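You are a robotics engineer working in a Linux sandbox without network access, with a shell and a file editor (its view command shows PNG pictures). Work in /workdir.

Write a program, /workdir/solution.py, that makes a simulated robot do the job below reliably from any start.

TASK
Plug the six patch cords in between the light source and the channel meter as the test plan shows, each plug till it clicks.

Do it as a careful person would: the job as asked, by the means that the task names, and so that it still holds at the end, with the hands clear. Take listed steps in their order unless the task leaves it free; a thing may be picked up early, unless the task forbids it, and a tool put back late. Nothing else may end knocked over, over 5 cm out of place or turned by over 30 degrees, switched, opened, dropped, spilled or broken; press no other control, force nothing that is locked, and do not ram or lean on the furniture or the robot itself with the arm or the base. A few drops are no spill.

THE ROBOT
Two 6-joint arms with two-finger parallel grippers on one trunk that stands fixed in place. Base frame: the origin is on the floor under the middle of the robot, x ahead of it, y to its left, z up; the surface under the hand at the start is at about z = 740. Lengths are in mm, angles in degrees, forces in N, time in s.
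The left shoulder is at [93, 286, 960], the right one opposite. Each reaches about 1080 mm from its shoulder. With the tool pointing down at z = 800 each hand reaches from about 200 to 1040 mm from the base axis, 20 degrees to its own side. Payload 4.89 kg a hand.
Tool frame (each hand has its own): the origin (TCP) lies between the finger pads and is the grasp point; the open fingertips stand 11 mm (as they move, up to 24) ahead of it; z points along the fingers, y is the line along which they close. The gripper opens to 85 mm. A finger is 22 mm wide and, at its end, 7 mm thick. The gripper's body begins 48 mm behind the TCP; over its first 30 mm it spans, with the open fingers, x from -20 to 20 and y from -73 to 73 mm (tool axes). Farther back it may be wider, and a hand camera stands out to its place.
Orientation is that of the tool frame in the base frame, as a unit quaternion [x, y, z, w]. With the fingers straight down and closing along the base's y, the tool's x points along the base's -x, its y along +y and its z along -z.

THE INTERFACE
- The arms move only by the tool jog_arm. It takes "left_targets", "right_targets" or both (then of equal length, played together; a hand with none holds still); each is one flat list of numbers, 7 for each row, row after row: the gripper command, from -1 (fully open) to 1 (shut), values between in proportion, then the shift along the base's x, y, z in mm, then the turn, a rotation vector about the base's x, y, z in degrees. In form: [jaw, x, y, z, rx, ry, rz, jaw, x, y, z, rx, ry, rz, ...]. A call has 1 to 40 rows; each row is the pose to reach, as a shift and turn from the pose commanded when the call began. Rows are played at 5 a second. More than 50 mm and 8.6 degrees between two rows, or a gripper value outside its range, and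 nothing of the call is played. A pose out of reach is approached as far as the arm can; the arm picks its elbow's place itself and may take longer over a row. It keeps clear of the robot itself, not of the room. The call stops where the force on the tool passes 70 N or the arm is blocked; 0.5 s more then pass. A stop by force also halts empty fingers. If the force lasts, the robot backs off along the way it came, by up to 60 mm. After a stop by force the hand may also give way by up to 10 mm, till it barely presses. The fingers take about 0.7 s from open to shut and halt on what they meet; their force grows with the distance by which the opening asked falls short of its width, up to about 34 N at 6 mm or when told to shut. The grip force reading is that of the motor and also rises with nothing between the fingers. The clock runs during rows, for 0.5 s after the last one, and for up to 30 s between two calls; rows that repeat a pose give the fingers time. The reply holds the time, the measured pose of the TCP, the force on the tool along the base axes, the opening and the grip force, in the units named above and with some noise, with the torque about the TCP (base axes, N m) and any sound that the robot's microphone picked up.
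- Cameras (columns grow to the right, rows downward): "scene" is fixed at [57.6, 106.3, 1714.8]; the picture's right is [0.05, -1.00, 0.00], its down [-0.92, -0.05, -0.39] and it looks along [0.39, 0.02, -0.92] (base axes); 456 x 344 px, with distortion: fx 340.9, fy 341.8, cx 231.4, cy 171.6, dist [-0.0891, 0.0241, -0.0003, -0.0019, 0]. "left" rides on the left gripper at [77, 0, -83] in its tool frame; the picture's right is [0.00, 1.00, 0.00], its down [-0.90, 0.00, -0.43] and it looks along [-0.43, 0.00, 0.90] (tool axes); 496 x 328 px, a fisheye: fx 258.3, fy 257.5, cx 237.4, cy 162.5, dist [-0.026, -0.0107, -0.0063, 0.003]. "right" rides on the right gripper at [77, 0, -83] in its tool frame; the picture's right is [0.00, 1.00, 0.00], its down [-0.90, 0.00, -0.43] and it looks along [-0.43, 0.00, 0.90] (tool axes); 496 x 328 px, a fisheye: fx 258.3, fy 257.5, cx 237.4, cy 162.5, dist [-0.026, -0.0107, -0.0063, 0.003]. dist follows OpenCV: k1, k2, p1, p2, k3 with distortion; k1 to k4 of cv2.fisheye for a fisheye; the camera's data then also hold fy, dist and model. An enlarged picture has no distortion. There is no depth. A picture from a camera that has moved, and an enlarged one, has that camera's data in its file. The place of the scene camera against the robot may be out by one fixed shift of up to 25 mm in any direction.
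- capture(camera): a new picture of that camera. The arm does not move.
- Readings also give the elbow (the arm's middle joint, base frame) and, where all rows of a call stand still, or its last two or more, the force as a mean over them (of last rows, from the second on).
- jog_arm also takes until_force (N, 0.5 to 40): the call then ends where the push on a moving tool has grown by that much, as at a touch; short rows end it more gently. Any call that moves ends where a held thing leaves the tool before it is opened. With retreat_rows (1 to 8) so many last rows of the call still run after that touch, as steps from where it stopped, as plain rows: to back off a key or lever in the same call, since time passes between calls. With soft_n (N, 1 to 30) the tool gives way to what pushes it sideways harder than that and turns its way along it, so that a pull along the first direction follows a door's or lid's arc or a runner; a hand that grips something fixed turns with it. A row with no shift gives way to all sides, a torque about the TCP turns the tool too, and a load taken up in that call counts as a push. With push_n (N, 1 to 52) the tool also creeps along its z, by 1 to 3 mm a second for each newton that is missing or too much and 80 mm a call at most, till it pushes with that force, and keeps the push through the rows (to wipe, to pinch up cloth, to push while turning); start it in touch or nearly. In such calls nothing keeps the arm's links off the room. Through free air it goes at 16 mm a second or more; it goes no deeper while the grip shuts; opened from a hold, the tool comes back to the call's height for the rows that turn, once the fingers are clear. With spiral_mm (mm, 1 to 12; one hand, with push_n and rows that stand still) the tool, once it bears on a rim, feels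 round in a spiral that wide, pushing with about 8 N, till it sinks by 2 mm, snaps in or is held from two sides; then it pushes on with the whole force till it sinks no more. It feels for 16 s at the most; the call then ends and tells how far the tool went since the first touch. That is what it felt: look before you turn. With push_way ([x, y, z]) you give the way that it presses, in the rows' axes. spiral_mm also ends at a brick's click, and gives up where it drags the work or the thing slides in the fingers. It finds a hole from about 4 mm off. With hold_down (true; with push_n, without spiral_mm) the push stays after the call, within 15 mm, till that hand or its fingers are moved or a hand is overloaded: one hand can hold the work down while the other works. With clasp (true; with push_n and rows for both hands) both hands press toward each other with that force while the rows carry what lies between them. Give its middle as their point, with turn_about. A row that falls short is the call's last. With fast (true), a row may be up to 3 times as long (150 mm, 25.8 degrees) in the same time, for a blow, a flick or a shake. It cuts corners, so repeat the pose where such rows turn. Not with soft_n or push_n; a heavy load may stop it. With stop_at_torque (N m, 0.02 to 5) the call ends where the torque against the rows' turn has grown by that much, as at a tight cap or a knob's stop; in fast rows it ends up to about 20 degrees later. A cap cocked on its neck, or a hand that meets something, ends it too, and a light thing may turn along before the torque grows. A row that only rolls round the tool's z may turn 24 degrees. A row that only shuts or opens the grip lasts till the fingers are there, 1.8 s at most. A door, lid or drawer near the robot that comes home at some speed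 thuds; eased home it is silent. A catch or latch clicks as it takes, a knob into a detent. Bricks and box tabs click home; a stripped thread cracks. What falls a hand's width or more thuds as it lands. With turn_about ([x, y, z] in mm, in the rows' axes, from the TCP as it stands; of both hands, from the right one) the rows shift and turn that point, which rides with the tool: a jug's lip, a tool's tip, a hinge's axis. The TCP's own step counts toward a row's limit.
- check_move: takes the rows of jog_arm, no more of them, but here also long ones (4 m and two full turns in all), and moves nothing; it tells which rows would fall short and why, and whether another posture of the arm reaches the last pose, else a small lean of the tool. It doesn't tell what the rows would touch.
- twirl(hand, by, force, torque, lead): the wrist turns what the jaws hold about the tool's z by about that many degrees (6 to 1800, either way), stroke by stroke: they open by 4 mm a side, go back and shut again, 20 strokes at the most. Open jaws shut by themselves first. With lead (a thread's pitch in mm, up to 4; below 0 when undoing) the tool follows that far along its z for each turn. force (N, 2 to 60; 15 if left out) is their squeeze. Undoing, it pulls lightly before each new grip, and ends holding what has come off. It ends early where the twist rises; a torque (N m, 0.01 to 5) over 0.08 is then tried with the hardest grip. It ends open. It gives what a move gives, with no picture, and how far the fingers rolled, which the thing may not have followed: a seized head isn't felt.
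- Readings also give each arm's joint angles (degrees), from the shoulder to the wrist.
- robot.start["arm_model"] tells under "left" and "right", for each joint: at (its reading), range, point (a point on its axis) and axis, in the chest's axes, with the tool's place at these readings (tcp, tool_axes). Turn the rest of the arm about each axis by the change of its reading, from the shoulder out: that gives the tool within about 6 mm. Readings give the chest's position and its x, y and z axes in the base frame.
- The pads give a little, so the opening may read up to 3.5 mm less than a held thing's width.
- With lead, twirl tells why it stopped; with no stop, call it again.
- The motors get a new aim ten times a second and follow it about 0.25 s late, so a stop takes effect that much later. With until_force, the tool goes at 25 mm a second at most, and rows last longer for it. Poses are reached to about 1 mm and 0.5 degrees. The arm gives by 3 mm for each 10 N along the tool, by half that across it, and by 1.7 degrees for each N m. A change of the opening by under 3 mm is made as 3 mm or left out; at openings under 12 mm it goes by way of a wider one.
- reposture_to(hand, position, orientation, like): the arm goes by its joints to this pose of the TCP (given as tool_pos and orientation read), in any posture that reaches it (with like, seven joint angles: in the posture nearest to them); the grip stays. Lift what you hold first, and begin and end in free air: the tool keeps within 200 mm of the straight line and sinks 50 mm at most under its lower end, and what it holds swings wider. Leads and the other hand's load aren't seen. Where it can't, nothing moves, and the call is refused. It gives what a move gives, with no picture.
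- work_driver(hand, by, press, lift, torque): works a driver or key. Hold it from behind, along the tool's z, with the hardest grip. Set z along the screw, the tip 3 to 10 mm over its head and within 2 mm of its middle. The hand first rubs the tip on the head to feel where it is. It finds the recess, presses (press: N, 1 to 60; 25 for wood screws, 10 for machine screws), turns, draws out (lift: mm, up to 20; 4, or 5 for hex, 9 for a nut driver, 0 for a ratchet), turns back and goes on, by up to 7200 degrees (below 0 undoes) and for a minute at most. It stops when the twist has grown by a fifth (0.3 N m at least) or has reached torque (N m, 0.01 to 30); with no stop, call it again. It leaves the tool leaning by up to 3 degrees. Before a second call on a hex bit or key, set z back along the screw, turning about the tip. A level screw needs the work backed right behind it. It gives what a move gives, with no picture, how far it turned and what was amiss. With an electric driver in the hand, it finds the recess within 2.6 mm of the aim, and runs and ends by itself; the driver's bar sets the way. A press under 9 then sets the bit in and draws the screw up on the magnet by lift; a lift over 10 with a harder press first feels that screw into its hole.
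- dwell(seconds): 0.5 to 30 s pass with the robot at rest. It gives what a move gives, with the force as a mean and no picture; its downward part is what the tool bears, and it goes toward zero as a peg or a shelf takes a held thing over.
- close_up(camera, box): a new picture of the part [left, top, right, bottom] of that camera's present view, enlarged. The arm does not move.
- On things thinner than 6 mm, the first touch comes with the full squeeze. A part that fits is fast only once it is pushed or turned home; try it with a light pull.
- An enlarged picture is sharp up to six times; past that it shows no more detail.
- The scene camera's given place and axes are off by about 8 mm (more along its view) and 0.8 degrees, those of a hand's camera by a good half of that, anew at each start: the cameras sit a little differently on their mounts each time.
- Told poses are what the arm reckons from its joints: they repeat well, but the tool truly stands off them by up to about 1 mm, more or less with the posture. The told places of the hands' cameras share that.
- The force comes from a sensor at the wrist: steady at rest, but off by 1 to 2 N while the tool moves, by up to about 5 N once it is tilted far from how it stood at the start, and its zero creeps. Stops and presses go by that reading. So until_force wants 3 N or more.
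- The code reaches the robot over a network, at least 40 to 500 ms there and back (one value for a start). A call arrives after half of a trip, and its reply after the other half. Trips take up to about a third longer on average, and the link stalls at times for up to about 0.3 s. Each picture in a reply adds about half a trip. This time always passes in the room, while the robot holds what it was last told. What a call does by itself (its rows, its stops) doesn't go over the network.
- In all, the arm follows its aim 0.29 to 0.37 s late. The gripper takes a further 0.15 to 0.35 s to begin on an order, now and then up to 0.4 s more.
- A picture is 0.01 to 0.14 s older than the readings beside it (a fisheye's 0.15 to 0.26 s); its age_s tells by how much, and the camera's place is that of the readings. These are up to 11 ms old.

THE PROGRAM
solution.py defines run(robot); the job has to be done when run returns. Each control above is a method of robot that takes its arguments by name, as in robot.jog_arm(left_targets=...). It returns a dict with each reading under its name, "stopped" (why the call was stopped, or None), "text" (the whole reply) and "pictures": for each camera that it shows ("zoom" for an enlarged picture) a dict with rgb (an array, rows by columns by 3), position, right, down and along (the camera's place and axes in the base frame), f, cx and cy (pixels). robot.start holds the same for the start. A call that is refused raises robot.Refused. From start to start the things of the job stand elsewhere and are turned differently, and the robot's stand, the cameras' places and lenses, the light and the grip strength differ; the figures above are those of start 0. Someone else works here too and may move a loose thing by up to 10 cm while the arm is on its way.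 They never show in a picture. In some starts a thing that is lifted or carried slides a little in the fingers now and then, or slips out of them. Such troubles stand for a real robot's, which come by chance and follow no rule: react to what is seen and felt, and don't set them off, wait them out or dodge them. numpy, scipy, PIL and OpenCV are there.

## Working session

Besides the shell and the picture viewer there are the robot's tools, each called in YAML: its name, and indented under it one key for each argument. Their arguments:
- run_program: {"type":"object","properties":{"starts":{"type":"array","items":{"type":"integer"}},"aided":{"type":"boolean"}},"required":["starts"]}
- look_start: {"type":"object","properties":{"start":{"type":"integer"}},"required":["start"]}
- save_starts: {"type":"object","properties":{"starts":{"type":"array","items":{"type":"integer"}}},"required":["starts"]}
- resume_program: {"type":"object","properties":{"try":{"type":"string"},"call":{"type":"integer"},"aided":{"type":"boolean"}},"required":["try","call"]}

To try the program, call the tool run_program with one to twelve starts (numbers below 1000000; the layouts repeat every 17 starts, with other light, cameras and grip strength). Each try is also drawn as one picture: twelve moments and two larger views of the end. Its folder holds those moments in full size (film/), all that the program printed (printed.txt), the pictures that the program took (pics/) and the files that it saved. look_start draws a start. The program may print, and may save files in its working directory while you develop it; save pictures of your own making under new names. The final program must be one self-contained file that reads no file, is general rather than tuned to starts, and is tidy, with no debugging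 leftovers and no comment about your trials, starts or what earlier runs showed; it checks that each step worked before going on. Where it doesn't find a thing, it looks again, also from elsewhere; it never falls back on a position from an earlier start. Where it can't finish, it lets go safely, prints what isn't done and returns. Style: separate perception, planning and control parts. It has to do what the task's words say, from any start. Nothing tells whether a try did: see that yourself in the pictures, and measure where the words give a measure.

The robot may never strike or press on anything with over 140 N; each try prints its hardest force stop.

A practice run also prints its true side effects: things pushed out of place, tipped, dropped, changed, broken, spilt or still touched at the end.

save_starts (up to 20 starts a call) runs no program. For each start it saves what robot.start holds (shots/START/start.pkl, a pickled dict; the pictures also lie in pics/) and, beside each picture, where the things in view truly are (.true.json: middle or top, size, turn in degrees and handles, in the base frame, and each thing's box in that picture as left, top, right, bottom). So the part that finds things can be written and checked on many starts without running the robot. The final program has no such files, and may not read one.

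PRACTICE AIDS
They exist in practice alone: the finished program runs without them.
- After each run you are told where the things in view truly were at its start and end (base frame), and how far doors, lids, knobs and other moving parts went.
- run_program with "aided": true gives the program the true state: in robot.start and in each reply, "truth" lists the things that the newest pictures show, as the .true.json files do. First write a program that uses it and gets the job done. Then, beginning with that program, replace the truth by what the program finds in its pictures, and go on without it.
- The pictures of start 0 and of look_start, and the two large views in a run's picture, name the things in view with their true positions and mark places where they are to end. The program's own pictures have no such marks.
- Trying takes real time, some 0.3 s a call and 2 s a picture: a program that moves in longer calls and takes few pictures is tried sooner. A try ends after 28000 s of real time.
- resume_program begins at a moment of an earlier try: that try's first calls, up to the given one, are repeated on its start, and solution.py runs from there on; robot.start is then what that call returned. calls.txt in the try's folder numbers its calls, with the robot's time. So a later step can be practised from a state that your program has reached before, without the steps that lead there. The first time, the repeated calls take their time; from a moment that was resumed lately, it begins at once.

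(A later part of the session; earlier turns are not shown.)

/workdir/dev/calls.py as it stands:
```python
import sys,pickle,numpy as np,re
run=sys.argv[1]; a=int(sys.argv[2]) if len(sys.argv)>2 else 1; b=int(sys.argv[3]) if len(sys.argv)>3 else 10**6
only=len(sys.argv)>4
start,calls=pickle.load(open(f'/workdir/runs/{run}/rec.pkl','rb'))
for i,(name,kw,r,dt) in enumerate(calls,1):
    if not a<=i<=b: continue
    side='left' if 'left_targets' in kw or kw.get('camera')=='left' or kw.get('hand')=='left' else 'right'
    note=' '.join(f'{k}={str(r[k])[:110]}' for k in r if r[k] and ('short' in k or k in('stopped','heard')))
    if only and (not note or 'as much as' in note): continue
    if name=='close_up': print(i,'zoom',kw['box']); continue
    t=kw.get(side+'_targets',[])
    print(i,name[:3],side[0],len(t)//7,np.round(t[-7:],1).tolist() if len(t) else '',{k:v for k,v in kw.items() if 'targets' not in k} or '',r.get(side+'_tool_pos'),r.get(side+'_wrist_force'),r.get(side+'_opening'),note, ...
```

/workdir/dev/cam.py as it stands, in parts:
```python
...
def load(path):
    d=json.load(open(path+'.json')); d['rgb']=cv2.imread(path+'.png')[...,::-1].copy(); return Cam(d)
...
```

```bash
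cd /workdir && python3 dev/calls.py 017_start43 64 122 | cut -c1-250; awk '$1>=30 && $1<=125' runs/017_start43/log.txt | cut -c1-220; python3 - <<'E'
import pickle,glob
for d in sorted(glob.glob('/workdir/runs/01[4-7]_*')):
    s,c=pickle.load(open(d+'/rec.pkl','rb'))
    L=[(i+1,[l[:150] for l in r['text'].split('\n') if 'out of reach' in l][0]) for i,(n,kw,r,dt) in enumerate(c) if n=='jog_arm' and 'out of reach' in r['text']]
    if L: print(d[-11:],len(L),L[:3])
E
```

```text
64 jog l 17 [-1.0, 71.0, -487.4, 377.2, 0.2, 30.2, -0.0]  [378.2, 247.8, 786.0] [-0.6, -1.3, -0.6] 85.1  1s
65 zoom [0, 44, 184, 261]
66 jog l 15 [-1.0, -46.1, -387.4, 364.2, 0.2, 14.2, 0.0]  [378.2, 247.8, 786.0] [-0.6, -1.0, -0.8] 85.1  1s
67 zoom [0, 0, 229, 274]
68 jog l 11 [-1.0, -46.1, -87.4, 364.2, 0.2, 14.2, 0.0]  [378.2, 247.8, 786.0] [-0.3, -1.1, -0.8] 85.1  1s
69 zoom [0, 0, 494, 326]
70 che l 5 [-1.0, 139.4, -359.3, 20.2, 0.7, 9.7, -5.8]  None None None  2s
71 jog l 10 [0.5, 172.1, -176.9, 104.2, 0.2, 30.2, -0.0]  [378.2, 247.8, 785.9] [-0.4, -1.1, -0.8] 21.7  1s
72 zoom [6, 191, 150, 273]
73 jog l 9 [0.5, 132.9, -175.1, 110.1, -3.3, 16.0, 24.8]  [378.2, 247.8, 786.0] [-0.8, -1.0, -0.8] 21.7  1s
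74 zoom [6, 191, 150, 273]
75 jog l 3 [0.5, 0.0, 0.0, 0.0, 0.0, 0.0, 0.0]  [378.2, 247.8, 786.0] [-0.5, -0.9, -0.8] 21.7  1s
76 jog l 4 [0.5, -8.4, 0.1, 25.0, 0.0, 0.0, 0.0] {'until_force': 10.0} [378.2, 247.8, 786.0] [-0.5, -1.2, -0.6] 21.7  1s
77 jog l 14 [0.5, 0.0, 0.0, 184.0, 0.0, 0.0, 0.0] {'until_force': 5.0} [378.3, 247.8, 787.0] [-0.5, -0.6, -0.8] 21.7  1s
78 jog l 3 [0.5, 2.1, 13.2, -10.0, 0.0, 0.0, 0.0] {'until_force': 7.0} [378.3, 247.8, 787.0] [-0.5, -0.7, -0.4] 21.7  1s
79 jog l 14 [0.5, 0.0, 0.0, 183.0, 0.0, 0.0, 0.0] {'until_force': 5.0} [378.3, 247.8, 787.0] [-0.6, -0.6, -0.8] 21.7  1s
80 jog l 3 [0.5, -0.9, 13.2, -10.0, 0.0, 0.0, 0.0] {'until_force': 7.0} [378.3, 247.8, 787.0] [-0.4, -0.8, -0.6] 21.7  1s
81 jog l 14 [0.5, 0.0, 0.0, 183.0, 0.0, 0.0, 0.0] {'until_force': 5.0} [378.3, 247.8, 787.0] [-0.5, -0.7, -0.6] 21.7  1s
82 jog l 2 [0.5, 2.1, 10.2, -10.0, 0.0, 0.0, 0.0] {'until_force': 7.0} [378.3, 247.8, 787.0] [-0.6, -0.6, -0.2] 21.7  1s
83 jog l 14 [0.5, 0.0, 0.0, 183.0, 0.0, 0.0, 0.0] {'until_force': 5.0} [378.3, 247.8, 787.0] [-0.5, -0.8, -0.5] 21.7  1s
84 jog l 2 [0.5, 2.1, 7.2, -10.0, 0.0, 0.0, 0.0] {'until_force': 7.0} [378.3, 247.8, 787.0] [-0.6, -0.8, -0.4] 21.7  1s
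85 jog l 8 [-1.0, 123.5, -102.1, 124.3, 0.1, 12.2, 1.3]  [378.3, 247.8, 787.0] [-0.7, -0.5, -0.7] 85.1  1s
86 zoom [58, 244, 247, 326]
87 zoom [0, 216, 434, 306]
88 zoom [101, 245, 323, 327]
89 jog l 12 [-1.0, 41.7, 292.2, 303.0, 0.2, 24.7, 0.0]  [378.3, 247.8, 787.0] [-0.5, -0.7, -0.6] 85.1  1s
90 jog r 12 [-1.0, 66.8, 413.7, -174.1, -0.7, -12.4, -6.2]  [486.6, -126.4, 916.7] [-0.7, 0.4, -0.1] 85.1  2s
91 zoom [115, 110, 355, 192]
92 jog r 7 [-1.0, -43.1, -83.0, 253.0, 1.2, 17.7, 5.9]  [443.3, -209.3, 1168.8] [-0.6, 0.3, 0.5] 85.1  1s
93 zoom [136, 3, 329, 194]
94 jog r 7 [-1.0, 0.2, 249.9, 0.9, -0.5, 0.5, 0.0]  [443.8, 40.7, 1169.8] [-0.3, 0.3, -0.1] 85.1  2s
95 zoom [139, 5, 332, 195]
96 jog r 7 [-1.0, -0.3, 249.9, -0.1, 0.3, -0.0, -0.0]  [442.2, 258.0, 1168.7] [-0.5, 0.0, 0.2] 85.1  2s
97 zoom [152, 3, 344, 196]
98 che r 5 [-1.0, 79.0, -333.5, -362.5, -1.2, -20.4, -5.9]  None None None  2s
99 jog r 11 [0.5, 47.1, -315.7, -271.9, -0.1, 0.1, 0.0]  [489.7, -58.0, 897.2] [0.1, 0.7, 0.5] 22.0  2s
100 zoom [160, 30, 308, 169]
101 jog r 6 [0.5, -42.1, 0.0, -70.5, -1.6, -20.6, -7.9]  [447.5, -57.4, 826.6] [0.0, 0.8, 0.1] 22.0  1s
102 zoom [194, 73, 276, 182]
103 che r 5 [0.5, 73.7, -18.1, -20.4, -0.1, -0.0, 1.9]  None None None  1s
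104 jog r 1 [0.5, -0.9, -0.3, 0.1, -0.1, -0.0, -1.4] {'until_force': 7.0} [447.4, -58.7, 826.6] [0.1, 0.7, -0.3] 22.0  0s
105 jog r 7 [0.5, 0.0, 0.0, -47.0, -0.0, 0.0, -0.0] {'until_force': 7.0} [447.0, -58.5, 779.6] [-0.1, 0.6, 0.1] 22.0  1s
106 jog r 7 [0.5, 0.0, 0.0, -13.0, 0.0, 0.0, 0.0] {'until_force': 5.0} [447.0, -58.5, 767.3] [0.4, 0.4, 0.0] 22.0  1s
107 jog r 3 [1.0, 0.0, 0.0, 0.0, 0.0, 0.0, 0.0]  [446.8, -58.3, 766.4] [0.1, 0.6, -0.1] 13.7  1s
108 jog r 2 [1.0, 0.0, 0.0, 5.0, 0.0, 0.0, 0.0]  [446.8, -58.2, 771.6] [0.1, 1.1, -0.4] 13.7  1s
109 zoom [193, 138, 275, 265]
110 jog r 15 [1.0, 49.6, -14.4, 89.2, 0.0, 0.0, 3.2] {'until_force': 7.0} [496.4, -73.1, 861.3] [-0.4, 0.6, -0.3] 13.7  9s
111 zoom [42, 140, 315, 222]
112 jog r 9 [1.0, 1.9, -0.5, -55.0, 0.0, -0.0, -0.0] {'until_force': 7.0} [498.2, -72.9, 806.2] [-0.2, 0.3, 0.2] 13.7  5s
113 zoom [191, 139, 273, 265]
114 jog r 5 [1.0, 9.9, -1.2, 0.0, 0.0, 0.0, 0.0] {'until_force': 7.0} [508.2, -74.4, 806.1] [-0.1, 0.9, 0.0] 13.7  2s
115 jog r 3 [1.0, -0.2, 0.6, -0.2, -0.2, 0.1, 0.1]  [508.2, -74.1, 805.2] [-0.3, 0.7, 0.1] 13.7  2s
116 jog r 3 [1.0, -0.2, 0.3, 0.7, 0.3, 0.1, 0.1]  [508.4, -73.2, 806.5] [-0.4, 0.2, -0.1] 13.7  2s
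117 jog r 9 [1.0, 7.5, -0.8, 0.0, 0.0, 0.0, 0.0] {'until_force': np.float64(9.0)} [513.5, -74.2, 806.4] [-6.8, 0.5, 0.9] 13.7  4s
118 jog r 12 [1.0, 11.9, -1.2, 0.0, 0.0, 0.0, 0.0] {'until_force': np.float64(16.58678309032606)} [521.4, -75.1, 806.3] [-17.2, 0.5, 4.0] 13.7 heard=snap 4s
119 jog r 2 [1.0, -5.7, 0.6, 0.0, 0.0, 0.0, 0.0]  [521.2, -75.1, 806.0] [-0.7, 0.8, -0.2] 13.7  1s
120 jog r 3 [0.5, 0.0, 0.0, 0.0, 0.0, 0.0, 0.0]  [521.2, -75.1, 805.9] [-0.2, 0.0, 0.2] 22.4  1s
121 jog r 4 [0.5, -5.1, 0.5, 25.0, 0.0, 0.0, 0.0] {'until_force': 10.0} [516.4, -74.6, 830.9] [-0.1, 0.3, -0.7] 22.4  1s
122 jog r 5 [0.5, 0.0, 0.0, 58.6, 0.0, 0.0, 0.0] {'until_force': 5.0} [516.2, -74.2, 890.1] [-0.3, 0.7, -0.1] 22.4  2s
  33 cal right [0.06 4.85 5.23] [0.32 0.73 -0.04] [537.34 -131.64 785.00] -5.87 1.00
  35 card 7.20 0 0.95 0.25 [2.00 1.00 4.00 0.00 5.00 3.00] [np.float32(0.9513024), np.float32(0.504487)]
  35 card 11.65 1 0.93 0.14 [3.00 0.00 1.00 2.00 4.00 5.00] [np.float32(0.45115408), np.float32(0.93183106)]
  41 overview or1.00/0.0(600,296,0) or0.75/0.0(600,343,-2) ye1.00/0.0(461,-201,0) ye1.00/0.0(459,-248,-4) gr1.00/0.0(461,-10,-10) gr1.00/0.0(453,-58,-10) aq1.00/0.0(493,73,-4) aq1.00/0.0(491,25,-4) bl1.00/0.0(483,236,10)
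  41 costs or296>02:-2.11 or296>13:-0.17 gr-58>11:4.80 aq73>00:4.90 vi-154>15:5.20 aq25>12:5.55 drags ye-201<vi-115:0.4 ye-201<vi-154:0.4
  41 ===== orange (0, 2) try 1
  43 drag left [527.93 295.79 765.22] [180.00 25.00 180.00] [-144.89 -38.82 0.00]
  47 pinched 1.10 [-0.23 0.21 1.28] [-0.26 -1.10 -0.59]
  52 hooked [384.70 257.90 774.20] [-0.44 -0.20 -0.69]
  54 hooked [384.70 257.90 774.30] [-0.34 -0.10 -0.19]
  56 hooked [384.70 257.90 774.30] [-0.24 -0.40 -0.59]
  58 hooked [378.20 247.80 786.10] [-1.24 -0.10 0.51]
  69 overview or0.83/0.0(467,267,8) or0.52/0.0(328,357,-126) gr0.51/0.0(410,-46,-14) gr0.50/0.0(457,-0,142) aq0.63/0.0(343,40,170) aq0.61/0.0(509,65,-12) bl0.91/0.0(502,188,6) bl0.81/0.0(494,236,10) vi0.53/0.0(431,-122,-
  69 costs aq65>12:7.49 bl236>14:7.50 aq40>12:7.89 bl188>05:7.96 aq65>00:8.20 gr-46>11:9.11 drags 
  69 ===== aqua (1, 2) try 1
  74 SETBACK no plug is seen there
  77 hooked [378.30 247.80 787.00] [0.07 0.44 -0.09]
  79 hooked [378.30 247.80 787.00] [-0.03 0.44 -0.09]
  81 hooked [378.30 247.80 787.00] [0.07 0.34 0.11]
  83 hooked [378.30 247.80 787.00] [0.07 0.24 0.21]
  88 panel 0 [-0.77 72.16 0.00] 0.71 0.48
  91 panel 1 [-0.13 0.18 0.00] -0.05 1.00
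  97 overview or1.00/0.0(456,267,12) or0.61/0.0(512,-452,-8) ye1.00/0.0(461,-201,0) ye1.00/0.0(459,-248,-6) gr1.00/0.0(452,-58,-8) gr1.00/0.0(460,-9,-8) aq1.00/0.0(493,73,-2) aq1.00/0.0(490,25,-2) bl1.00/0.0(492,189,12) 
  97 costs gr-58>11:5.64 bl189>05:5.74 gr-9>04:5.79 aq25>12:5.94 vi-154>15:6.04 aq73>00:6.14 drags ye-201<vi-154:0.4 ye-201<vi-114:0.4
  97 ===== green (1, 1) try 1
 100 above [453.21 -58.77 745.50] [-10.00 0.00 0.00] 1.00
 102 behind [452.19 -58.64 745.50] [-9.30 0.00 0.00] 0.82 True
 103 route 1 [] grip [170.70 15.00 180.00] 22.00
 106 down [0.42 -0.78 0.56] [0.01 0.43 -0.11] False
 107 closed 13.70
 109 free 0.00 False
 109 gripped [0.45 -0.72 0.00] 0.83 err [-0.59 0.01 0.23] [-0.00 1.73 0.00]
 110 carried 13.70 [-0.20 0.72 -0.21]  None
 111 panel 1 [-0.06 -0.32 0.00] -0.00 0.99
 113 inhand [0.04 0.23 -0.17] [0.00 0.23 0.00] 0.85 slide [0.03 0.12 0.16]
 113 socket [-0.00 -0.15 0.03] 0.52
 116 start [-12.99 0.68 0.41] [-0.10 0.50 0.21]
 117   push [-7.82 0.20 0.31] [-6.41 -0.49 1.02]  False
 118   push [0.01 0.20 0.08] [-16.63 -1.58 3.91] snap False
014_start11 1 [(254, 'left hand out of reach, approached as far as the arm can: row 3 (row 3: joint 3 at its end (1 is at the shoulder); short by 33.0 mm and 0.0 degrees)')]
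014_start12 5 [(37, 'right hand out of reach, approached as far as the arm can: row 5 (row 5: joint 3 at its end (1 is at the shoulder); short by 32.0 mm and 0.0 degrees)'), (251, 'left hand out of reach, approached as far as the arm can: row 5 (row 5: joint 3 at its end (1 is at the shoulder); short by 20.0 mm and 0.0 degrees)'), (280, 'left hand out of reach, approached as far as the arm can: row 5 (row 5: joint 3 at its end (1 is at the shoulder); short by 22.0 mm and 0.0 degrees)')]
014_start14 1 [(33, 'right hand out of reach, approached as far as the arm can: row 7 (row 7: joint 3 at its end (1 is at the shoulder); short by 37.0 mm and 7.0 degrees)')]
/014_start2 2 [(145, 'left hand out of reach, approached as far as the arm can: row 6 (row 6: joint 3 at its end (1 is at the shoulder); short by 32.0 mm and 0.0 degrees)'), (240, 'left hand out of reach, approached as far as the arm can: row 6 (row 6: joint 3 at its end (1 is at the shoulder); short by 36.0 mm and 0.0 degrees)')]
015_start11 3 [(68, 'left hand out of reach, approached as far as the arm can: row 3 (row 3: joint 3 at its end (1 is at the shoulder); short by 37.0 mm and 0.0 degrees)'), (102, 'left hand out of reach, approached as far as the arm can: row 3 (row 3: joint 3 at its end (1 is at the shoulder); short by 33.0 mm and 0.0 degrees)'), (134, 'left hand out of reach, approached as far as the arm can: row 3 (row 3: joint 3 at its end (1 is at the shoulder); short by 37.0 mm and 0.0 degrees)')]
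015_start12 12 [(37, 'right hand out of reach, approached as far as the arm can: row 5 (row 5: joint 3 at its end (1 is at the shoulder); short by 33.0 mm and 0.0 degrees)'), (68, 'left hand out of reach, approached as far as the arm can: row 5 (row 5: joint 3 at its end (1 is at the shoulder); short by 19.0 mm and 0.0 degrees)'), (102, 'left hand out of reach, approached as far as the arm can: row 5 (row 5: joint 3 at its end (1 is at the shoulder); short by 19.0 mm and 0.0 degrees)')]
015_start13 4 [(33, 'right hand out of reach, approached as far as the arm can: row 5 (row 5: joint 3 at its end (1 is at the shoulder); short by 11.0 mm and 2.0 degrees)'), (309, 'right hand out of reach, approached as far as the arm can: row 3 (row 3: joint 3 at its end (1 is at the shoulder); short by 22.0 mm and 0.0 degrees)'), (512, 'right hand out of reach, approached as far as the arm can: row 3 (row 3: joint 3 at its end (1 is at the shoulder); short by 20.0 mm and 0.0 degrees)')]
015_start14 4 [(33, 'right hand out of reach, approached as far as the arm can: row 7 (row 7: joint 3 at its end (1 is at the shoulder); short by 36.0 mm and 7.0 degrees)'), (67, 'right hand out of reach, approached as far as the arm can: row 5 (row 5: joint 3 at its end (1 is at the shoulder); short by 18.0 mm and 0.0 degrees)'), (97, 'right hand out of reach, approached as far as the arm can: row 5 (row 5: joint 3 at its end (1 is at the shoulder); short by 18.0 mm and 0.0 degrees)')]
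/015_start2 4 [(131, 'left hand out of reach, approached as far as the arm can: row 6 (row 6: joint 3 at its end (1 is at the shoulder); short by 33.0 mm and 0.0 degrees)'), (159, 'left hand out of reach, approached as far as the arm can: row 6 (row 6: joint 3 at its end (1 is at the shoulder); short by 31.0 mm and 0.0 degrees)'), (193, 'left hand out of reach, approached as far as the arm can: row 6 (row 6: joint 3 at its end (1 is at the shoulder); short by 32.0 mm and 0.0 degrees)')]
015_start22 6 [(33, 'right hand out of reach, approached as far as the arm can: row 6 (row 6: joint 3 at its end (1 is at the shoulder); short by 20.0 mm and 4.0 degrees)'), (193, 'right hand out of reach, approached as far as the arm can: row 4 (row 4: joint 3 at its end (1 is at the shoulder); short by 20.0 mm and 0.0 degrees)'), (223, 'right hand out of reach, approached as far as the arm can: row 4 (row 4: joint 3 at its end (1 is at the shoulder); short by 18.0 mm and 0.0 degrees)')]
015_start27 4 [(37, 'right hand out of reach, approached as far as the arm can: row 6 (row 6: joint 3 at its end (1 is at the shoulder); short by 7.0 mm and 0.0 degrees)'), (265, 'right hand out of reach, approached as far as the arm can: row 6 (row 6: joint 3 at its end (1 is at the shoulder); short by 6.0 mm and 0.0 degrees)'), (397, 'right hand out of reach, approached as far as the arm can: row 6 (row 6: joint 3 at its end (1 is at the shoulder); short by 5.0 mm and 0.0 degrees)')]
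016_start13 4 [(33, 'right hand out of reach, approached as far as the arm can: row 5 (row 5: joint 3 at its end (1 is at the shoulder); short by 10.0 mm and 2.0 degrees)'), (67, 'right hand out of reach, approached as far as the arm can: row 3 (row 3: joint 3 at its end (1 is at the shoulder); short by 22.0 mm and 0.0 degrees)'), (156, 'right hand out of reach, approached as far as the arm can: row 3 (row 3: joint 3 at its end (1 is at the shoulder); short by 22.0 mm and 0.0 degrees)')]
016_start22 7 [(33, 'right hand out of reach, approached as far as the arm can: row 6 (row 6: joint 3 at its end (1 is at the shoulder); short by 20.0 mm and 4.0 degrees)'), (67, 'right hand out of reach, approached as far as the arm can: row 4 (row 4: joint 3 at its end (1 is at the shoulder); short by 20.0 mm and 0.0 degrees)'), (216, 'right hand out of reach, approached as far as the arm can: row 4 (row 4: joint 3 at its end (1 is at the shoulder); short by 19.0 mm and 0.0 degrees)')]
016_start35 5 [(33, 'right hand out of reach, approached as far as the arm can: row 7 (row 7: joint 3 at its end (1 is at the shoulder); short by 9.0 mm and 2.0 degrees)'), (67, 'right hand out of reach, approached as far as the arm can: row 6 (row 6: joint 3 at its end (1 is at the shoulder); short by 18.0 mm and 0.0 degrees)'), (97, 'right hand out of reach, approached as far as the arm can: row 6 (row 6: joint 3 at its end (1 is at the shoulder); short by 16.0 mm and 0.0 degrees)')]
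016_start37 6 [(33, 'right hand out of reach, approached as far as the arm can: row 7 (row 7: joint 3 at its end (1 is at the shoulder); short by 35.0 mm and 7.0 degrees)'), (67, 'right hand out of reach, approached as far as the arm can: row 5 (row 5: joint 3 at its end (1 is at the shoulder); short by 18.0 mm and 0.0 degrees)'), (109, 'right hand out of reach, approached as far as the arm can: row 5 (row 5: joint 3 at its end (1 is at the shoulder); short by 18.0 mm and 0.0 degrees)')]
016_start40 4 [(108, 'left hand out of reach, approached as far as the arm can: row 5 (row 5: joint 3 at its end (1 is at the shoulder); short by 40.0 mm and 0.0 degrees)'), (138, 'left hand out of reach, approached as far as the arm can: row 5 (row 5: joint 3 at its end (1 is at the shoulder); short by 40.0 mm and 0.0 degrees)'), (168, 'left hand out of reach, approached as far as the arm can: row 5 (row 5: joint 3 at its end (1 is at the shoulder); short by 41.0 mm and 0.0 degrees)')]
016_start41 9 [(68, 'left hand out of reach, approached as far as the arm can: row 6 (row 6: joint 3 at its end (1 is at the shoulder); short by 12.0 mm and 0.0 degrees)'), (98, 'left hand out of reach, approached as far as the arm can: row 6 (row 6: joint 3 at its end (1 is at the shoulder); short by 12.0 mm and 0.0 degrees)'), (124, 'left hand out of reach, approached as far as the arm can: row 8 (row 8: joint 3 at its end (1 is at the shoulder); short by 11.0 mm and 1.0 degrees)')]
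016_start42 12 [(37, 'right hand out of reach, approached as far as the arm can: row 6 (row 6: joint 3 at its end (1 is at the shoulder); short by 30.0 mm and 0.0 degrees)'), (69, 'right hand out of reach, approached as far as the arm can: row 6 (row 6: joint 3 at its end (1 is at the shoulder); short by 31.0 mm and 0.0 degrees)'), (102, 'left hand out of reach, approached as far as the arm can: row 6 (row 6: joint 3 at its end (1 is at the shoulder); short by 27.0 mm and 0.0 degrees)')]
017_start13 3 [(36, 'right hand out of reach, approached as far as the arm can: row 5 (row 5: joint 3 at its end (1 is at the shoulder); short by 11.0 mm and 2.0 degrees)'), (71, 'right hand out of reach, approached as far as the arm can: row 3 (row 3: joint 3 at its end (1 is at the shoulder); short by 22.0 mm and 0.0 degrees)'), (327, 'right hand out of reach, approached as far as the arm can: row 3 (row 3: joint 3 at its end (1 is at the shoulder); short by 22.0 mm and 0.0 degrees)')]
017_start34 4 [(40, 'right hand out of reach, approached as far as the arm can: row 5 (row 5: joint 3 at its end (1 is at the shoulder); short by 12.0 mm and 0.0 degrees)'), (73, 'right hand out of reach, approached as far as the arm can: row 5 (row 5: joint 3 at its end (1 is at the shoulder); short by 11.0 mm and 0.0 degrees)'), (104, 'right hand out of reach, approached as far as the arm can: row 5 (row 5: joint 3 at its end (1 is at the shoulder); short by 12.0 mm and 0.0 degrees)')]
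017_start35 5 [(36, 'right hand out of reach, approached as far as the arm can: row 7 (row 7: joint 3 at its end (1 is at the shoulder); short by 11.0 mm and 2.0 degrees)'), (71, 'right hand out of reach, approached as far as the arm can: row 6 (row 6: joint 3 at its end (1 is at the shoulder); short by 19.0 mm and 0.0 degrees)'), (102, 'right hand out of reach, approached as far as the arm can: row 6 (row 6: joint 3 at its end (1 is at the shoulder); short by 18.0 mm and 0.0 degrees)')]
017_start41 6 [(205, 'left hand out of reach, approached as far as the arm can: row 6 (row 6: joint 3 at its end (1 is at the shoulder); short by 12.0 mm and 0.0 degrees)'), (233, 'left hand out of reach, approached as far as the arm can: row 7 (row 7: joint 3 at its end (1 is at the shoulder); short by 12.0 mm and 1.0 degrees)'), (270, 'left hand out of reach, approached as far as the arm can: row 6 (row 6: joint 3 at its end (1 is at the shoulder); short by 12.0 mm and 0.0 degrees)')]
017_start43 30 [(51, "left hand out of reach, approached as far as the arm can: row 1 (row 1: the arm would meet the robot's body; short by 3.0 mm and 0.0 degrees)"), (52, "left hand out of reach, approached as far as the arm can: row 1 (row 1: the arm would meet the robot's body; short by 13.0 mm and 0.0 degrees)"), (53, "left hand out of reach, approached as far as the arm can: row 1 (row 1: the arm would meet the robot's body; short by 6.0 mm and 0.0 degrees)")]
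017_start44 12 [(36, 'right hand out of reach, approached as far as the arm can: row 7 (row 7: joint 3 at its end (1 is at the shoulder); short by 11.0 mm and 2.0 degrees)'), (51, "left hand out of reach, approached as far as the arm can: row 1 (row 1: the arm would meet the robot's body; short by 3.0 mm and 0.0 degrees)"), (52, "left hand out of reach, approached as far as the arm can: row 1 (row 1: the arm would meet the robot's body; short by 13.0 mm and 0.0 degrees)")]
017_start49 2 [(647, 'right hand out of reach, approached as far as the arm can: row 11 (row 11: the arm would meet the other arm; short by 2.0 mm and 6.0 degrees)'), (685, "left hand out of reach, approached as far as the arm can: row 11 (row 11: the arm would meet the robot's body; short by 1.0 mm and 3.0 degrees)")]
017_start50 7 [(36, 'right hand out of reach, approached as far as the arm can: row 7 (row 7: joint 3 at its end (1 is at the shoulder); short by 39.0 mm and 8.0 degrees)'), (71, 'right hand out of reach, approached as far as the arm can: row 5 (row 5: joint 3 at its end (1 is at the shoulder); short by 22.0 mm and 0.0 degrees)'), (228, 'right hand out of reach, approached as far as the arm can: row 5 (row 5: joint 3 at its end (1 is at the shoulder); short by 22.0 mm and 0.0 degrees)')]
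```

```bash
cd /workdir && python3 - <<'E'
import pickle,glob,numpy as np
s,c=pickle.load(open('/workdir/runs/017_start13/rec.pkl','rb'))
import pprint
pprint.pprint(s['arm_model']['left'],width=200)
for run,ids in (('017_start13',[36,71,327]),('016_start40',[108]),('017_start50',[36,71])):
  s,c=pickle.load(open(f'/workdir/runs/{run}/rec.pkl','rb'))
  for i in ids:
    n,kw,r,dt=c[i-1]; side='left' if 'left_targets' in kw else 'right'
    j=i-2
    while side+'_tool_pos' not in c[j][2]: j-=1
    print(run,i,side,c[j][2][side+'_tool_pos'],'->',np.round(kw[side+'_targets'][-7:],0),r[side+'_tool_pos'],r[side+'_joint angles'],[l for l in r['text'].split('\n') if 'out of reach' in l][0][50:260])
s,c=pickle.load(open(f'/workdir/runs/017_start43/rec.pkl','rb'))
last=None
for i,(n,kw,r,dt) in enumerate(c):
    if 'left_targets' in kw and n=='jog_arm' and i>84 and i<330: print(i+1,r['left_tool_pos'],end='; ')
E
```

```text
{'at': [-13.91, -8.01, 0.0, 101.03, 92.97, 89.9, -13.95],
 'axis': [[0.0, 0.0, -1.0], [-0.2403, 0.9707, 0.0], [0.0, 0.0, 0.0], [-0.2403, 0.9707, 0.0], [0.2403, -0.9707, 0.0], [0.9707, 0.2403, -0.0008], [0.0004, 0.0019, 1.0]],
 'point': [[60.0, 420.0, 0.0], [93.2, 286.0, 0.0], [93.2, 286.0, 0.0], [4.2, 399.0, 420.8], [384.2, 493.0, 400.2], [414.7, 369.8, 400.2], [511.7, 393.6, 300.2]],
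 'range': [[-170.0, 170.0], [-95.0, 112.0], [0.0, 0.0], [2.0, 164.0], [-66.0, 273.0], [-170.0, 170.0], [-175.0, 175.0]],
 'slides': [False, False, False, False, False, False, False],
 'tcp': [511.7, 393.3, 158.1],
 'tool_axes': [[-1.0, 0.0007, 0.0004], [0.0007, 1.0, -0.0019], [-0.0004, -0.0019, -1.0]]}
017_start13 36 right [580.6, 113.4, 1097.6] -> [ -1. -62. 250.  59.  -0.  52.   0.] [537.2, 282.8, 1136.5] [49.2, 58.9, 0.0, 3.6, 70.4, 98.5, 48.8] arm can: row 5 (row 5: joint 3 at its end (1 is at the shoulder); short by 11.0 mm and 2.0 degrees)
017_start13 71 right [518.2, 113.7, 1156.7] -> [ -1.   0. 250.   0.  -0.  -0.   0.] [517.3, 217.1, 1156.4] [43.2, 56.6, 0.0, 1.1, 53.9, 86.0, 43.1] arm can: row 3 (row 3: joint 3 at its end (1 is at the shoulder); short by 22.0 mm and 0.0 degrees)
017_start13 327 right [519.3, 114.7, 1156.4] -> [ -1.   0. 249.   0.   0.  -0.  -0.] [518.4, 217.0, 1155.3] [43.3, 55.0, 0.0, 4.4, 55.8, 86.3, 43.1] arm can: row 3 (row 3: joint 3 at its end (1 is at the shoulder); short by 22.0 mm and 0.0 degrees)
016_start40 108 left [511.1, -42.0, 1171.6] -> [  -1.   -1. -250.    0.    0.   -0.    0.] [509.5, -210.5, 1171.5] [43.3, 54.9, 0.0, 1.9, 53.0, 86.1, 43.5] rm can: row 5 (row 5: joint 3 at its end (1 is at the shoulder); short by 40.0 mm and 0.0 degrees)
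017_start50 36 right [503.9, 66.8, 1102.9] -> [ -1. -53. 251.  67.   0.  52.   0.] [457.7, 280.1, 1159.0] [51.3, 54.3, 0.0, 6.8, 62.7, 91.4, 51.3] arm can: row 7 (row 7: joint 3 at its end (1 is at the shoulder); short by 39.0 mm and 8.0 degrees)
017_start50 71 right [450.3, 67.8, 1169.4] -> [ -1.   0. 250.   0.   0.  -0.   0.] [450.0, 253.5, 1169.4] [48.7, 54.9, 0.0, 2.4, 53.9, 85.8, 48.8] arm can: row 5 (row 5: joint 3 at its end (1 is at the shoulder); short by 22.0 mm and 0.0 degrees)
89 [378.3, 247.8, 787.0]; 131 [378.8, 248.1, 786.9]; 133 [378.8, 248.1, 786.9]; 136 [459.9, -4.6, 826.9]; 137 [459.6, -4.6, 780.2]; 138 [459.7, -4.1, 767.5]; 139 [459.7, -4.1, 767.7]; 140 [459.7, -4.1, 772.8]; 143 [431.4, 122.5, 785.2]; 144 [431.3, 122.7, 767.9]; 145 [431.4, 122.7, 767.8]; 146 [432.2, 125.1, 792.8]; 147 [432.3, 124.8, 969.5]; 148 [447.7, 295.9, 1163.2]; 150 [447.7, 46.4, 1162.5]; 152 [447.8, -203.3, 1163.5]; 155 [474.6, 125.0, 890.1]; 157 [433.9, 124.6, 827.0]; 160 [435.0, 124.4, 827.1]; 161 [434.8, 124.4, 779.7]; 162 [435.1, 124.3, 767.0]; 163 [435.1, 124.3, 767.0]; 164 [434.9, 124.6, 771.2]; 166 [499.3, 156.6, 861.7]; 170 [500.6, 85.6, 861.2]; 172 [502.7, 85.4, 806.9]; 174 [502.3, 85.3, 809.3]; 176 [512.1, 85.2, 808.5]; 177 [512.4, 86.4, 809.7]; 178 [511.1, 85.2, 808.5]; 179 [518.0, 86.0, 808.6]; 180 [526.5, 85.9, 809.1]; 181 [526.4, 86.0, 808.8]; 182 [526.3, 86.1, 808.8]; 183 [522.2, 85.7, 833.7]; 184 [522.4, 85.8, 890.4]; 185 [448.9, 260.1, 1163.3]; 187 [449.6, 10.1, 1162.9]; 189 [449.3, -239.9, 1163.5]; 192 [535.7, 80.7, 890.1]; 194 [487.4, 70.1, 827.1]; 197 [487.3, 70.1, 827.3]; 198 [488.3, 68.7, 828.2]; 199 [487.4, 69.0, 778.3]; 200 [487.6, 72.0, 778.6]; 201 [487.7, 72.0, 778.6]; 202 [487.7, 72.0, 778.6]; 203 [487.6, 71.6, 767.2]; 204 [487.7, 71.7, 766.2]; 205 [487.6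, 71.6, 771.5]; 206 [464.2, 66.3, 771.6]; 208 [495.3, 230.0, 860.1]; 210 [497.9, 229.8, 805.9]; 212 [507.3, 229.5, 805.9]; 213 [509.6, 228.4, 805.7]; 214 [508.7, 229.4, 805.9]; 215 [513.4, 229.6, 805.8]; 216 [523.0, 230.0, 806.0]; 217 [522.8, 230.1, 805.7]; 218 [522.7, 230.1, 805.7]; 219 [517.6, 229.4, 830.8]; 220 [517.4, 229.6, 890.1]; 221 [448.7, 259.5, 1163.1]; 223 [448.8, 9.4, 1163.1]; 225 [449.0, -240.2, 1163.3]; 228 [532.5, 31.8, 890.6]; 230 [485.7, 24.9, 826.4]; 233 [485.5, 25.8, 826.5]; 234 [484.7, 25.8, 778.9]; 235 [484.8, 25.7, 766.9]; 236 [484.8, 25.7, 766.9]; 237 [485.0, 25.6, 772.3]; 239 [492.1, -109.1, 861.4]; 241 [494.0, -109.0, 806.5]; 243 [504.5, -109.8, 806.5]; 244 [510.1, -110.1, 806.5]; 245 [518.2, -111.2, 806.8]; 246 [518.0, -111.2, 806.5]; 247 [518.0, -111.2, 806.5]; 248 [512.5, -110.9, 831.5]; 249 [513.3, -110.9, 890.0]; 250 [448.9, -239.3, 1163.7]; 252 [449.8, 9.9, 1162.9]; 254 [448.4, 260.6, 1163.4]; 256 [420.5, 539.9, 1089.8]; 
```

```bash
cd /workdir && cat dev/moved.py; python3 dev/moved.py 2>&1 | tail -40; cat dev/brief.py
```

```text
import sys,re,numpy as np
for run in sys.argv[1:]:
    print('##',run); prev=None; task=None
    for l in open(f'/workdir/runs/{run}/log.txt'):
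        w=l.split()
        if len(w)<2: continue
        if w[1]=='=====': task=w[2][:2]+('ABCDEF123456'[int(w[3][1])*6+int(w[4][0])] if w[3]!='None' else '?')
        if w[1]=='overview':
            cur=[(m[0],*map(float,m[1:])) for m in re.findall(r'(\w\w)\d\.\d\d/\d\.\d\((-?\d+),(-?\d+),(-?\d+)\)',l)]
            if prev:
                out=[]
                for c in cur:
                    same=[p for p in prev if p[0]==c[0]]
                    if not same: out.append(f'{c[0]} new'); continue
                    p=min(same,key=lambda p:np.hypot(p[1]-c[1],p[2]-c[2]))
                    d=np.hypot(p[1]-c[1],p[2]-c[2]); a=(c[3]-p[3]+180)%360-180
                    if d>14 or abs(a)>22: out.append(f"{'own ' if c[0]==task[:2] else ''}{c[0]} {d:.0f}mm {a:.0f}deg->({c[1]:.0f},{c[2]:.0f},{c[3]:.0f})")
                if out: print('  ',w[0],task,'; '.join(out))
            prev=cur
import sys,re
def nums(s): return [float(x) for x in re.findall(r'-?\d+\.\d+',s)]
for run in sys.argv[1:]:
    print('##',run); out=''
    for l in open(f'/workdir/runs/{run}/log.txt'):
        w=l.split()
        if len(w)<2: continue
        k=w[1]; n=nums(l)
        if k=='=====': out+=f"\n{w[0]:>4} {w[2][:3]}{'ABCDEF123456'[int(w[3][1])*6+int(w[4][0])] if w[3]!='None' else '?'} t{w[-1]}"
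        elif k=='route' and w[2]!='1': out+=f' route{w[2]}'
        elif k=='behind': out+=f' @{w[0]}({n[0]:.0f},{n[1]:.0f},{n[3]:.0f}'+('' if 'True' in l else f' z{n[2]-740:.0f} p{n[4]:.0f} r{n[5]:.0f} s{n[6]:.1f}')+')'
        elif k in('drag','spiral','lay'): out+=f' {k.upper()}'
        elif k=='down' and n[2]>1.5: out+=f' short{n[2]:.0f}'
        elif k=='free' and n[0]>0: out+=f' back{n[0]:.0f}'
        elif k=='closed' and abs(n[0]-13.65)>.35: out+=f' closed{w[2]}'
        elif k=='start': out+=' |'
        elif k=='push': out+=f' {-n[0]:.1f}/{-n[3]:.0f}N'+('*' if 'snap' in l else '')+('s' if 'True' in l else '')
        elif k=='SETBACK': out+=' !'+' '.join(w[2:]).replace('the plug ','')[:22]
        elif k=='inspect' or 'Traceback' in l or 'Error' in l: out+='\n'+l.strip()[:200]
    print(out)
```

```bash
cd /workdir && grep -H -E " panel [01] " runs/01[0-7]_*/log.txt | awk '{gsub(/[\[\]]/," "); if (sqrt($5*$5+$6*$6)>6 || $8>2 || $8<-2) print}' | grep -v start49 | cut -c1-120 | head -40; cat src/c_sockets.py
```

```text
runs/015_start22/log.txt: 472 panel 0  -35.83 1.82 0.00  0.12 0.50
runs/015_start22/log.txt: 483 panel 1  -44.02 32.56 0.00  -24.50 0.06
runs/015_start22/log.txt: 497 panel 1  -52.57 3.75 0.00  -24.83 0.35
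runs/015_start22/log.txt: 507 panel 1  -5.08 31.90 0.00  -1.51 0.08
runs/017_start43/log.txt:  88 panel 0  -0.77 72.16 0.00  0.71 0.48
runs/017_start43/log.txt: 169 panel 0  -0.28 -72.10 0.00  -0.73 0.88
# ----------------------------------------------------------------------------------------------
# Perception: instruments and camera calibration
# ----------------------------------------------------------------------------------------------
def outline(half, count):
    """Points on a rectangle in the panel's plane, with the directions along and out of its sides."""
    points, along, outward = [], [], []
    for axis, sign in itertools.product((1, 2), (-1, 1)):
        other = 3 - axis
        for share in np.linspace(-0.75, 0.75, count):
            points.append(np.eye(3)[axis] * sign * half[axis - 1] + np.eye(3)[other] * share * half[other - 1])
            along.append(np.eye(3)[other])
            outward.append(np.eye(3)[axis] * sign)
    return np.array(points), np.array(along), np.array(outward)


def bezel_map(views, xs, ys, z):
    """How much each place at the sockets' height looks like the middle of a teal bezel."""
    ring = outline((9.1, 6.0), 3)[0]
    around = np.vstack([outline((15.0, 11.0), 3)[0], grid([0], [-3, 0, 3], [0])])
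    places = grid(xs, ys, [z])[:, None]
    scores = [v.sample(v.bezel, places + ring).mean(axis=1) - v.sample(v.bezel, places + around).mean(axis=1)
              for v in views]
    return np.max(scores, axis=0).reshape(len(xs), len(ys))


def find_rows(views, middle, reach, yaws, count=1):
    """The best rows of six bezels near `middle`, each as its pose and its six scores."""
    step = 1.5
    xs = middle[0] + np.arange(-reach[0] - 60, reach[0] + 60, step)
    ys = middle[1] + np.arange(-reach[1] - 96, reach[1] + 96, step)
    scores = bezel_map(views, xs, ys, middle[2])
    trials = grid(xs[40:-40], ys[64:-64], yaws)
    angle = np.radians(trials[:, 2:])
    index = [(trials[:, :1] - np.sin(angle) * SOCKET_Y - xs[0]) / step,
             (trials[:, 1:2] + np.cos(angle) * SOCKET_Y - ys[0]) / step]
    each = scores[tuple(np.clip(np.rint(i).astype(int), 0, n - 1) for i, n in zip(index, scores.shape))]
    total = each.sum(axis=1)
    rows = []
    for _ in range(count):
        best = np.argmax(total)
        x, y, yaw = trials[best]
        rows.append((level_pose(x, y, middle[2], yaw), each[best]))
        total[np.abs(trials[:, 1] - y) < CASE_WIDTH - 15] = -np.inf
    return rows


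def row_ends(view, panel):
    """Whether both ends of the row show a bezel, as they don't where the row is taken one socket off."""
    ring = outline((9.1, 6.0), 3)[0]
    return all(view.sample(view.bezel, panel(ring + [0, y, 0]), 1.0).mean() > 0.15 for y in SOCKET_Y[[0, -1]])


def bezel_edges(view, panel, reach, hiding=(), places=slice(None)):
    """The bezels' edges in a view, but for those behind the solids in `hiding`."""
    ys = SOCKET_Y[places]
    outer, inner = outline(BEZEL_HALF, 5), outline(RIM_HALF, 4)
    points = np.vstack([np.vstack([outer[0] + BEZEL_OFFSET, inner[0]]) + [0, y, 0] for y in ys])
    along = np.tile(np.vstack([outer[1], inner[1]]), (len(ys), 1))
    outward = np.tile(np.vstack([outer[2], -inner[2]]), (len(ys), 1))
    seen = view.sample(view.clear_of(hiding, 3), panel(points)) > 0.99
    return find_edges(view, view.teal, panel, points[seen], along[seen], outward[seen], reach, 0.03)


def refine_panel(views, panel, slack, hiding=(), reaches=(2.0, 1.0, 0.6), places=slice(None)):
    """Fit a panel's pose to the bezels' edges; returns it with the share of them that agrees."""
    for reach in reaches:
        edges = [bezel_edges(view, panel, reach, hiding, places) for view in views]
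        panel = fit_pose(panel, edges, slack, reach / 4)
    return panel, agreement(edges, panel)


def calibrate(views, panel):
    """The camera's mount and the panel's pose, from views of one panel out of several directions."""
    edges = []
    for view in views:
        seen, scores = find_rows([view], panel.p, (22, 16), panel.yaw + span(-5, 5, 1))[0]
        seen, share = refine_panel([view], seen, [10, 10, 10, 2, 0, 5])
        if np.sum(scores > 0.3) >= 4 and share > 0.4:
            edges.append(bezel_edges(view, seen, 0.6))
    if len(edges) < 4:
        return None

    def unpack(values):
        return IDENTITY.nudged(values[:3], values[3:6]), panel.nudged([*values[6:8], 0], [0, 0, values[8]])

    def misfit(values):
        mount, pose = unpack(values)
        return np.concatenate([e.misfit(pose, mount) for e in edges])

    values = np.zeros(9)
    for softness in (3.0, 0.3):
        values = least_squares(lambda v: np.concatenate([damped(misfit(v) / softness), v[:3] / 3, v[3:6] / 0.3]),
                               values).x
    return unpack(values) if np.median(np.abs(misfit(values))) < 0.35 else None
```

```bash
cd /workdir && ls dev runs | tr '\n' ' '; cat dev/build.sh dev/tail.py dev/lib.py dev/ed.py; cat dev/t11.py | head -50
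```

```text
dev: base.py brief.py build.sh calls.py cam.py colours.pkl e1.py e2.py e3.py e4.py e5.py e6.py ed.py lib.py mont.py moved.py pushes.py show.py src_015 src_v1 t1.py t10.py t11.py t12.py t13.py t14.py t15.py t16.py t17.py t18.py t19.py t2.py t20.py t21.py t22.py t3.py t30.py t4.py t5.py t6.py t7.py t8.py t9.py tail.py x1.py x2.py  runs: 002_start9 003_start0 004_start0 005_start0 006_start18 006_start20 006_start22 006_start26 006_start27 006_start28 006_start29 006_start30 007_start0 007_start22 008_start0 009_start0 010_start0 010_start18 010_start22 011_start0 011_start22 011_start26 012_start0 012_start12 012_start22 012_start26 012_start5 013_start0 013_start11 013_start12 013_start13 013_start14 013_start2 013_start22 013_start26 014_start11 014_start12 014_start14 014_start2 015_start11 015_start12 015_start13 015_start14 015_start2 015_start22 015_start26 015_start27 016_start13 016_start22 016_start35 016_start37 016_start38 016_start40 016_start41 016_start42 017_start13 017_start34 017_start35 017_start41 017_start43 017_start44 017_start49 017_start50 #!/bin/bash
cd /workdir
if [ "$1" = final ]; then cat src/*.py | grep -v '#DBG' > solution.py; else cat src/*.py $1 dev/tail.py > solution.py; fi
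python3 -c "compile(open('/workdir/solution.py').read(),'s','exec')" && wc -l solution.py


# ---- development only
import pickle, time, traceback
_LOG = []
_CALLS = []
def euler(pose): return Rotation.from_matrix(pose.R).as_euler("ZYX", degrees=True)
def _fmt(a):
    if isinstance(a, np.ndarray): return "[" + " ".join(f"{v:.2f}" for v in a.ravel()) + "]"
    if isinstance(a, (float, np.floating)): return f"{a:.2f}"
    return str(a)[:400]
def dbg(*args): _LOG.append(f"{len(_CALLS):4d} " + " ".join(_fmt(a) for a in args))
class _Recorder:
    def __init__(self, robot): self._robot = robot; self.start = robot.start; self.Refused = robot.Refused
    def __getattr__(self, name):
        def call(**kw):
            t = time.time(); reply = getattr(self._robot, name)(**kw)
            slim = {k: v for k, v in reply.items() if k != "pictures"}
            slim["pictures"] = {c: {k: v for k, v in p.items() if k != "rgb"} for c, p in reply.get("pictures", {}).items()}
            _CALLS.append((name, kw, slim, time.time() - t))
            return reply
        return call
_run = run
def run(robot):
    t = time.time()
    try: _run(_Recorder(robot))
    except Exception: _LOG.append(traceback.format_exc()); print(traceback.format_exc()[-90:])
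    finally:
        open("log.txt", "w").write("\n".join(_LOG) + "\n")
        pickle.dump((robot.start, _CALLS), open("rec.pkl", "wb"))
        print(f"real {time.time() - t:.0f} s, in calls {sum(c[3] for c in _CALLS):.0f} s")
import glob,json,pickle,sys,time,os,re
for _f in sorted(glob.glob('/workdir/src/*.py')): exec(compile(open(_f).read(),_f,'exec'))
np.set_printoptions(precision=2,suppress=True,linewidth=200)
def pic(path):
    path=re.sub(r'\.(png|json)$','',path)
    d=json.load(open(path+'.json')); d['rgb']=cv2.imread(path+'.png')[...,::-1].copy(); return d
def zooms(run): return sorted(glob.glob(f'/workdir/runs/{run}/pics/*zoom.png'))
def save(path,rgb,s=1):
    if rgb.dtype!=np.uint8: rgb=np.clip(rgb*255,0,255).astype(np.uint8)
    if s!=1: rgb=cv2.resize(rgb,None,fx=s,fy=s,interpolation=cv2.INTER_CUBIC)
    cv2.imwrite(path,rgb[...,::-1] if rgb.ndim==3 else rgb)
def sheet(ims,path,cols=4,s=1,labels=None):
    from mont import mont
    ims=[np.clip(i*255,0,255).astype(np.uint8) if i.dtype!=np.uint8 else i for i in ims]
    ims=[np.ascontiguousarray(i[...,::-1]) if i.ndim==3 else cv2.cvtColor(i,cv2.COLOR_GRAY2BGR) for i in ims]
    mont(ims,path,cols,s,labels)
def dots(im,px,col,r=1,s=1):
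    for u in np.asarray(px).reshape(-1,2):
        if np.all(np.isfinite(u)) and np.abs(u).max()<5000: cv2.circle(im,(int(round(((u[0]+.5)*s-.5)*16)),int(round(((u[1]+.5)*s-.5)*16))),int(r*16),col,-1,cv2.LINE_AA,4)
    return im
def ortho(v,pose,w,h,res):
    """pose: x -> image up, y -> image left"""
    i,j=np.meshgrid(np.arange(w),np.arange(h))
    P=pose(np.stack([(h/2-j)*res,(w/2-i)*res,0*i],-1)); uv=v.project(P).astype(np.float32)
    return cv2.remap(v.picture['rgb'],uv[...,0],uv[...,1],cv2.INTER_CUBIC)
COLS=pickle.load(open('/workdir/dev/colours.pkl','rb'))
class Rec:
    def __init__(s,run):
        s.run=run; s.start,s.calls=pickle.load(open(f'/workdir/runs/{run}/rec.pkl','rb'))
        s.idx=[i for i,c in enumerate(s.calls,1) if c[0]=='close_up']; s.files=zooms(run)
        s.files.sort(key=lambda f:int(os.path.basename(f).split('_')[0]))
        s.log=open(f'/workdir/runs/{run}/log.txt').read().split('\n')
    def pic(s,i):
        p=dict(s.calls[i-1][2]['pictures']['zoom'])
        k=s.idx.index(i)
        if k>=len(s.files): return None
        f=s.files[k]
        p['rgb']=cv2.imread(f)[...,::-1].copy(); p['gains']=s.gain(s.calls[i-1][1]['camera']); return p
    def gain(s,cam):
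        for l in s.log:
            if ' gains '+cam in l: return np.array([float(x) for x in re.findall(r'\d+\.\d+',l)])
        m=[x['mat']/x['mat'][1] for x in COLS if x['run']==s.run and x['cam']==cam and 'boot' in x]
        g=MAT_TONE/np.nanmedian(m,0) if m else np.ones(3); return g/g.mean()
    def show(s,ids,cols=4,scale=0.75,path='/workdir/v/a.png'):
        ids=[i for i in ids if i in s.idx and s.pic(i) is not None]
        sheet([s.pic(i)['rgb'] for i in ids],path,cols,scale,[str(i) for i in ids])
def sub(p,a,b):
    p='/workdir/src/'+p; s=open(p).read(); assert s.count(a)==1,(p,a,s.count(a)); open(p,'w').write(s.replace(a,b))
def cut(p,a,b,new):
    p='/workdir/src/'+p; s=open(p).read(); i=s.index(a); j=s.index(b,i) if b else len(s); open(p,'w').write(s[:i]+new+s[j:])
import os
import sys; sys.path.insert(0,'/workdir/dev')
def dbg(*a):
    if a[0]=="costs" and os.environ.get("V"): print(*a)
exec(open('/workdir/dev/lib.py').read())
def euler(pose): return Rotation.from_matrix(pose.R).as_euler("ZYX", degrees=True)
def nums(s): return [float(x) for x in re.findall(r'-?\d+\.\d+',s)]
PLAN={(0,0):'aqua',(1,2):'aqua',(0,1):'yellow',(1,0):'yellow',(0,2):'orange',(1,3):'orange',(0,3):'violet',(1,5):'violet',(0,4):'green',(1,1):'green',(0,5):'blue',(1,4):'blue'}
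def scene_of(run,k=0,plugged=()):
    r=Rec(run); mounts={}; panels=[]
    for l in r.log:
        w=l.split()
        if len(w)>2 and w[1]=='cal':
            n=nums(l); mounts[w[2]]=Pose(np.array(n[:3]),turn('ZYX',n[3:6])); panels.append(level_pose(*n[6:10]))
    sc=Scene(panels,dict(PLAN),set(plugged)); l=[l for l in r.log if ' overview ' in l][k]; i=int(l.split()[0]); nv=int(l.split()[-1]) if 'views' in l else 3
    class A:
        pose=Pose(np.zeros(3),np.eye(3)); ids=[i-2*q for q in range(nv)][::-1]+[i,i]
        def travel(s,*a): pass
        def viewpoint(s,*a): pass
        def look(s,*a): j=s.ids.pop(0); return View(r.pic(j),mounts[r.calls[j-1][1]['camera']])
    look_over_bench(A(),sc)
    return r,mounts,sc
if __name__=='__main__':
  for run in sys.argv[1:]:
    r,mounts,sc=scene_of(run); out=[]; m=sc.middle; t=time.time()
    p=sc.loose[0]; g=insertion_grips(sc,p)
    if g:
        held=squared(g[0].pose.inverse@p.pose); print(held.p,euler(held),(g[0].pose@held).p-p.pose.p, [(l@held)(PLUG_MIDDLE)-m for l in itertools.islice(plan_landings(sc,p,held,[45]),2)])
    print([(d[0].pose.p-m,d[1]) for d in plan_drags(sc,'orange',sc.loose[1])[:2]])
    while sc.loose:
        p,s=choose_task(sc,lambda p,s:-8.0*(not insertion_grips(sc,p)))
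        out.append(f"{p.colour[:2]}{p.middle[1]-m[1]:.0f}>{'ABCDEF123456'[s[0]*6+s[1]]}{'' if insertion_grips(sc,p) else '!'}"); sc.loose.remove(p); sc.plugged.add(s)
    print(run,' '.join(out),f'{time.time()-t:.1f}s')
```

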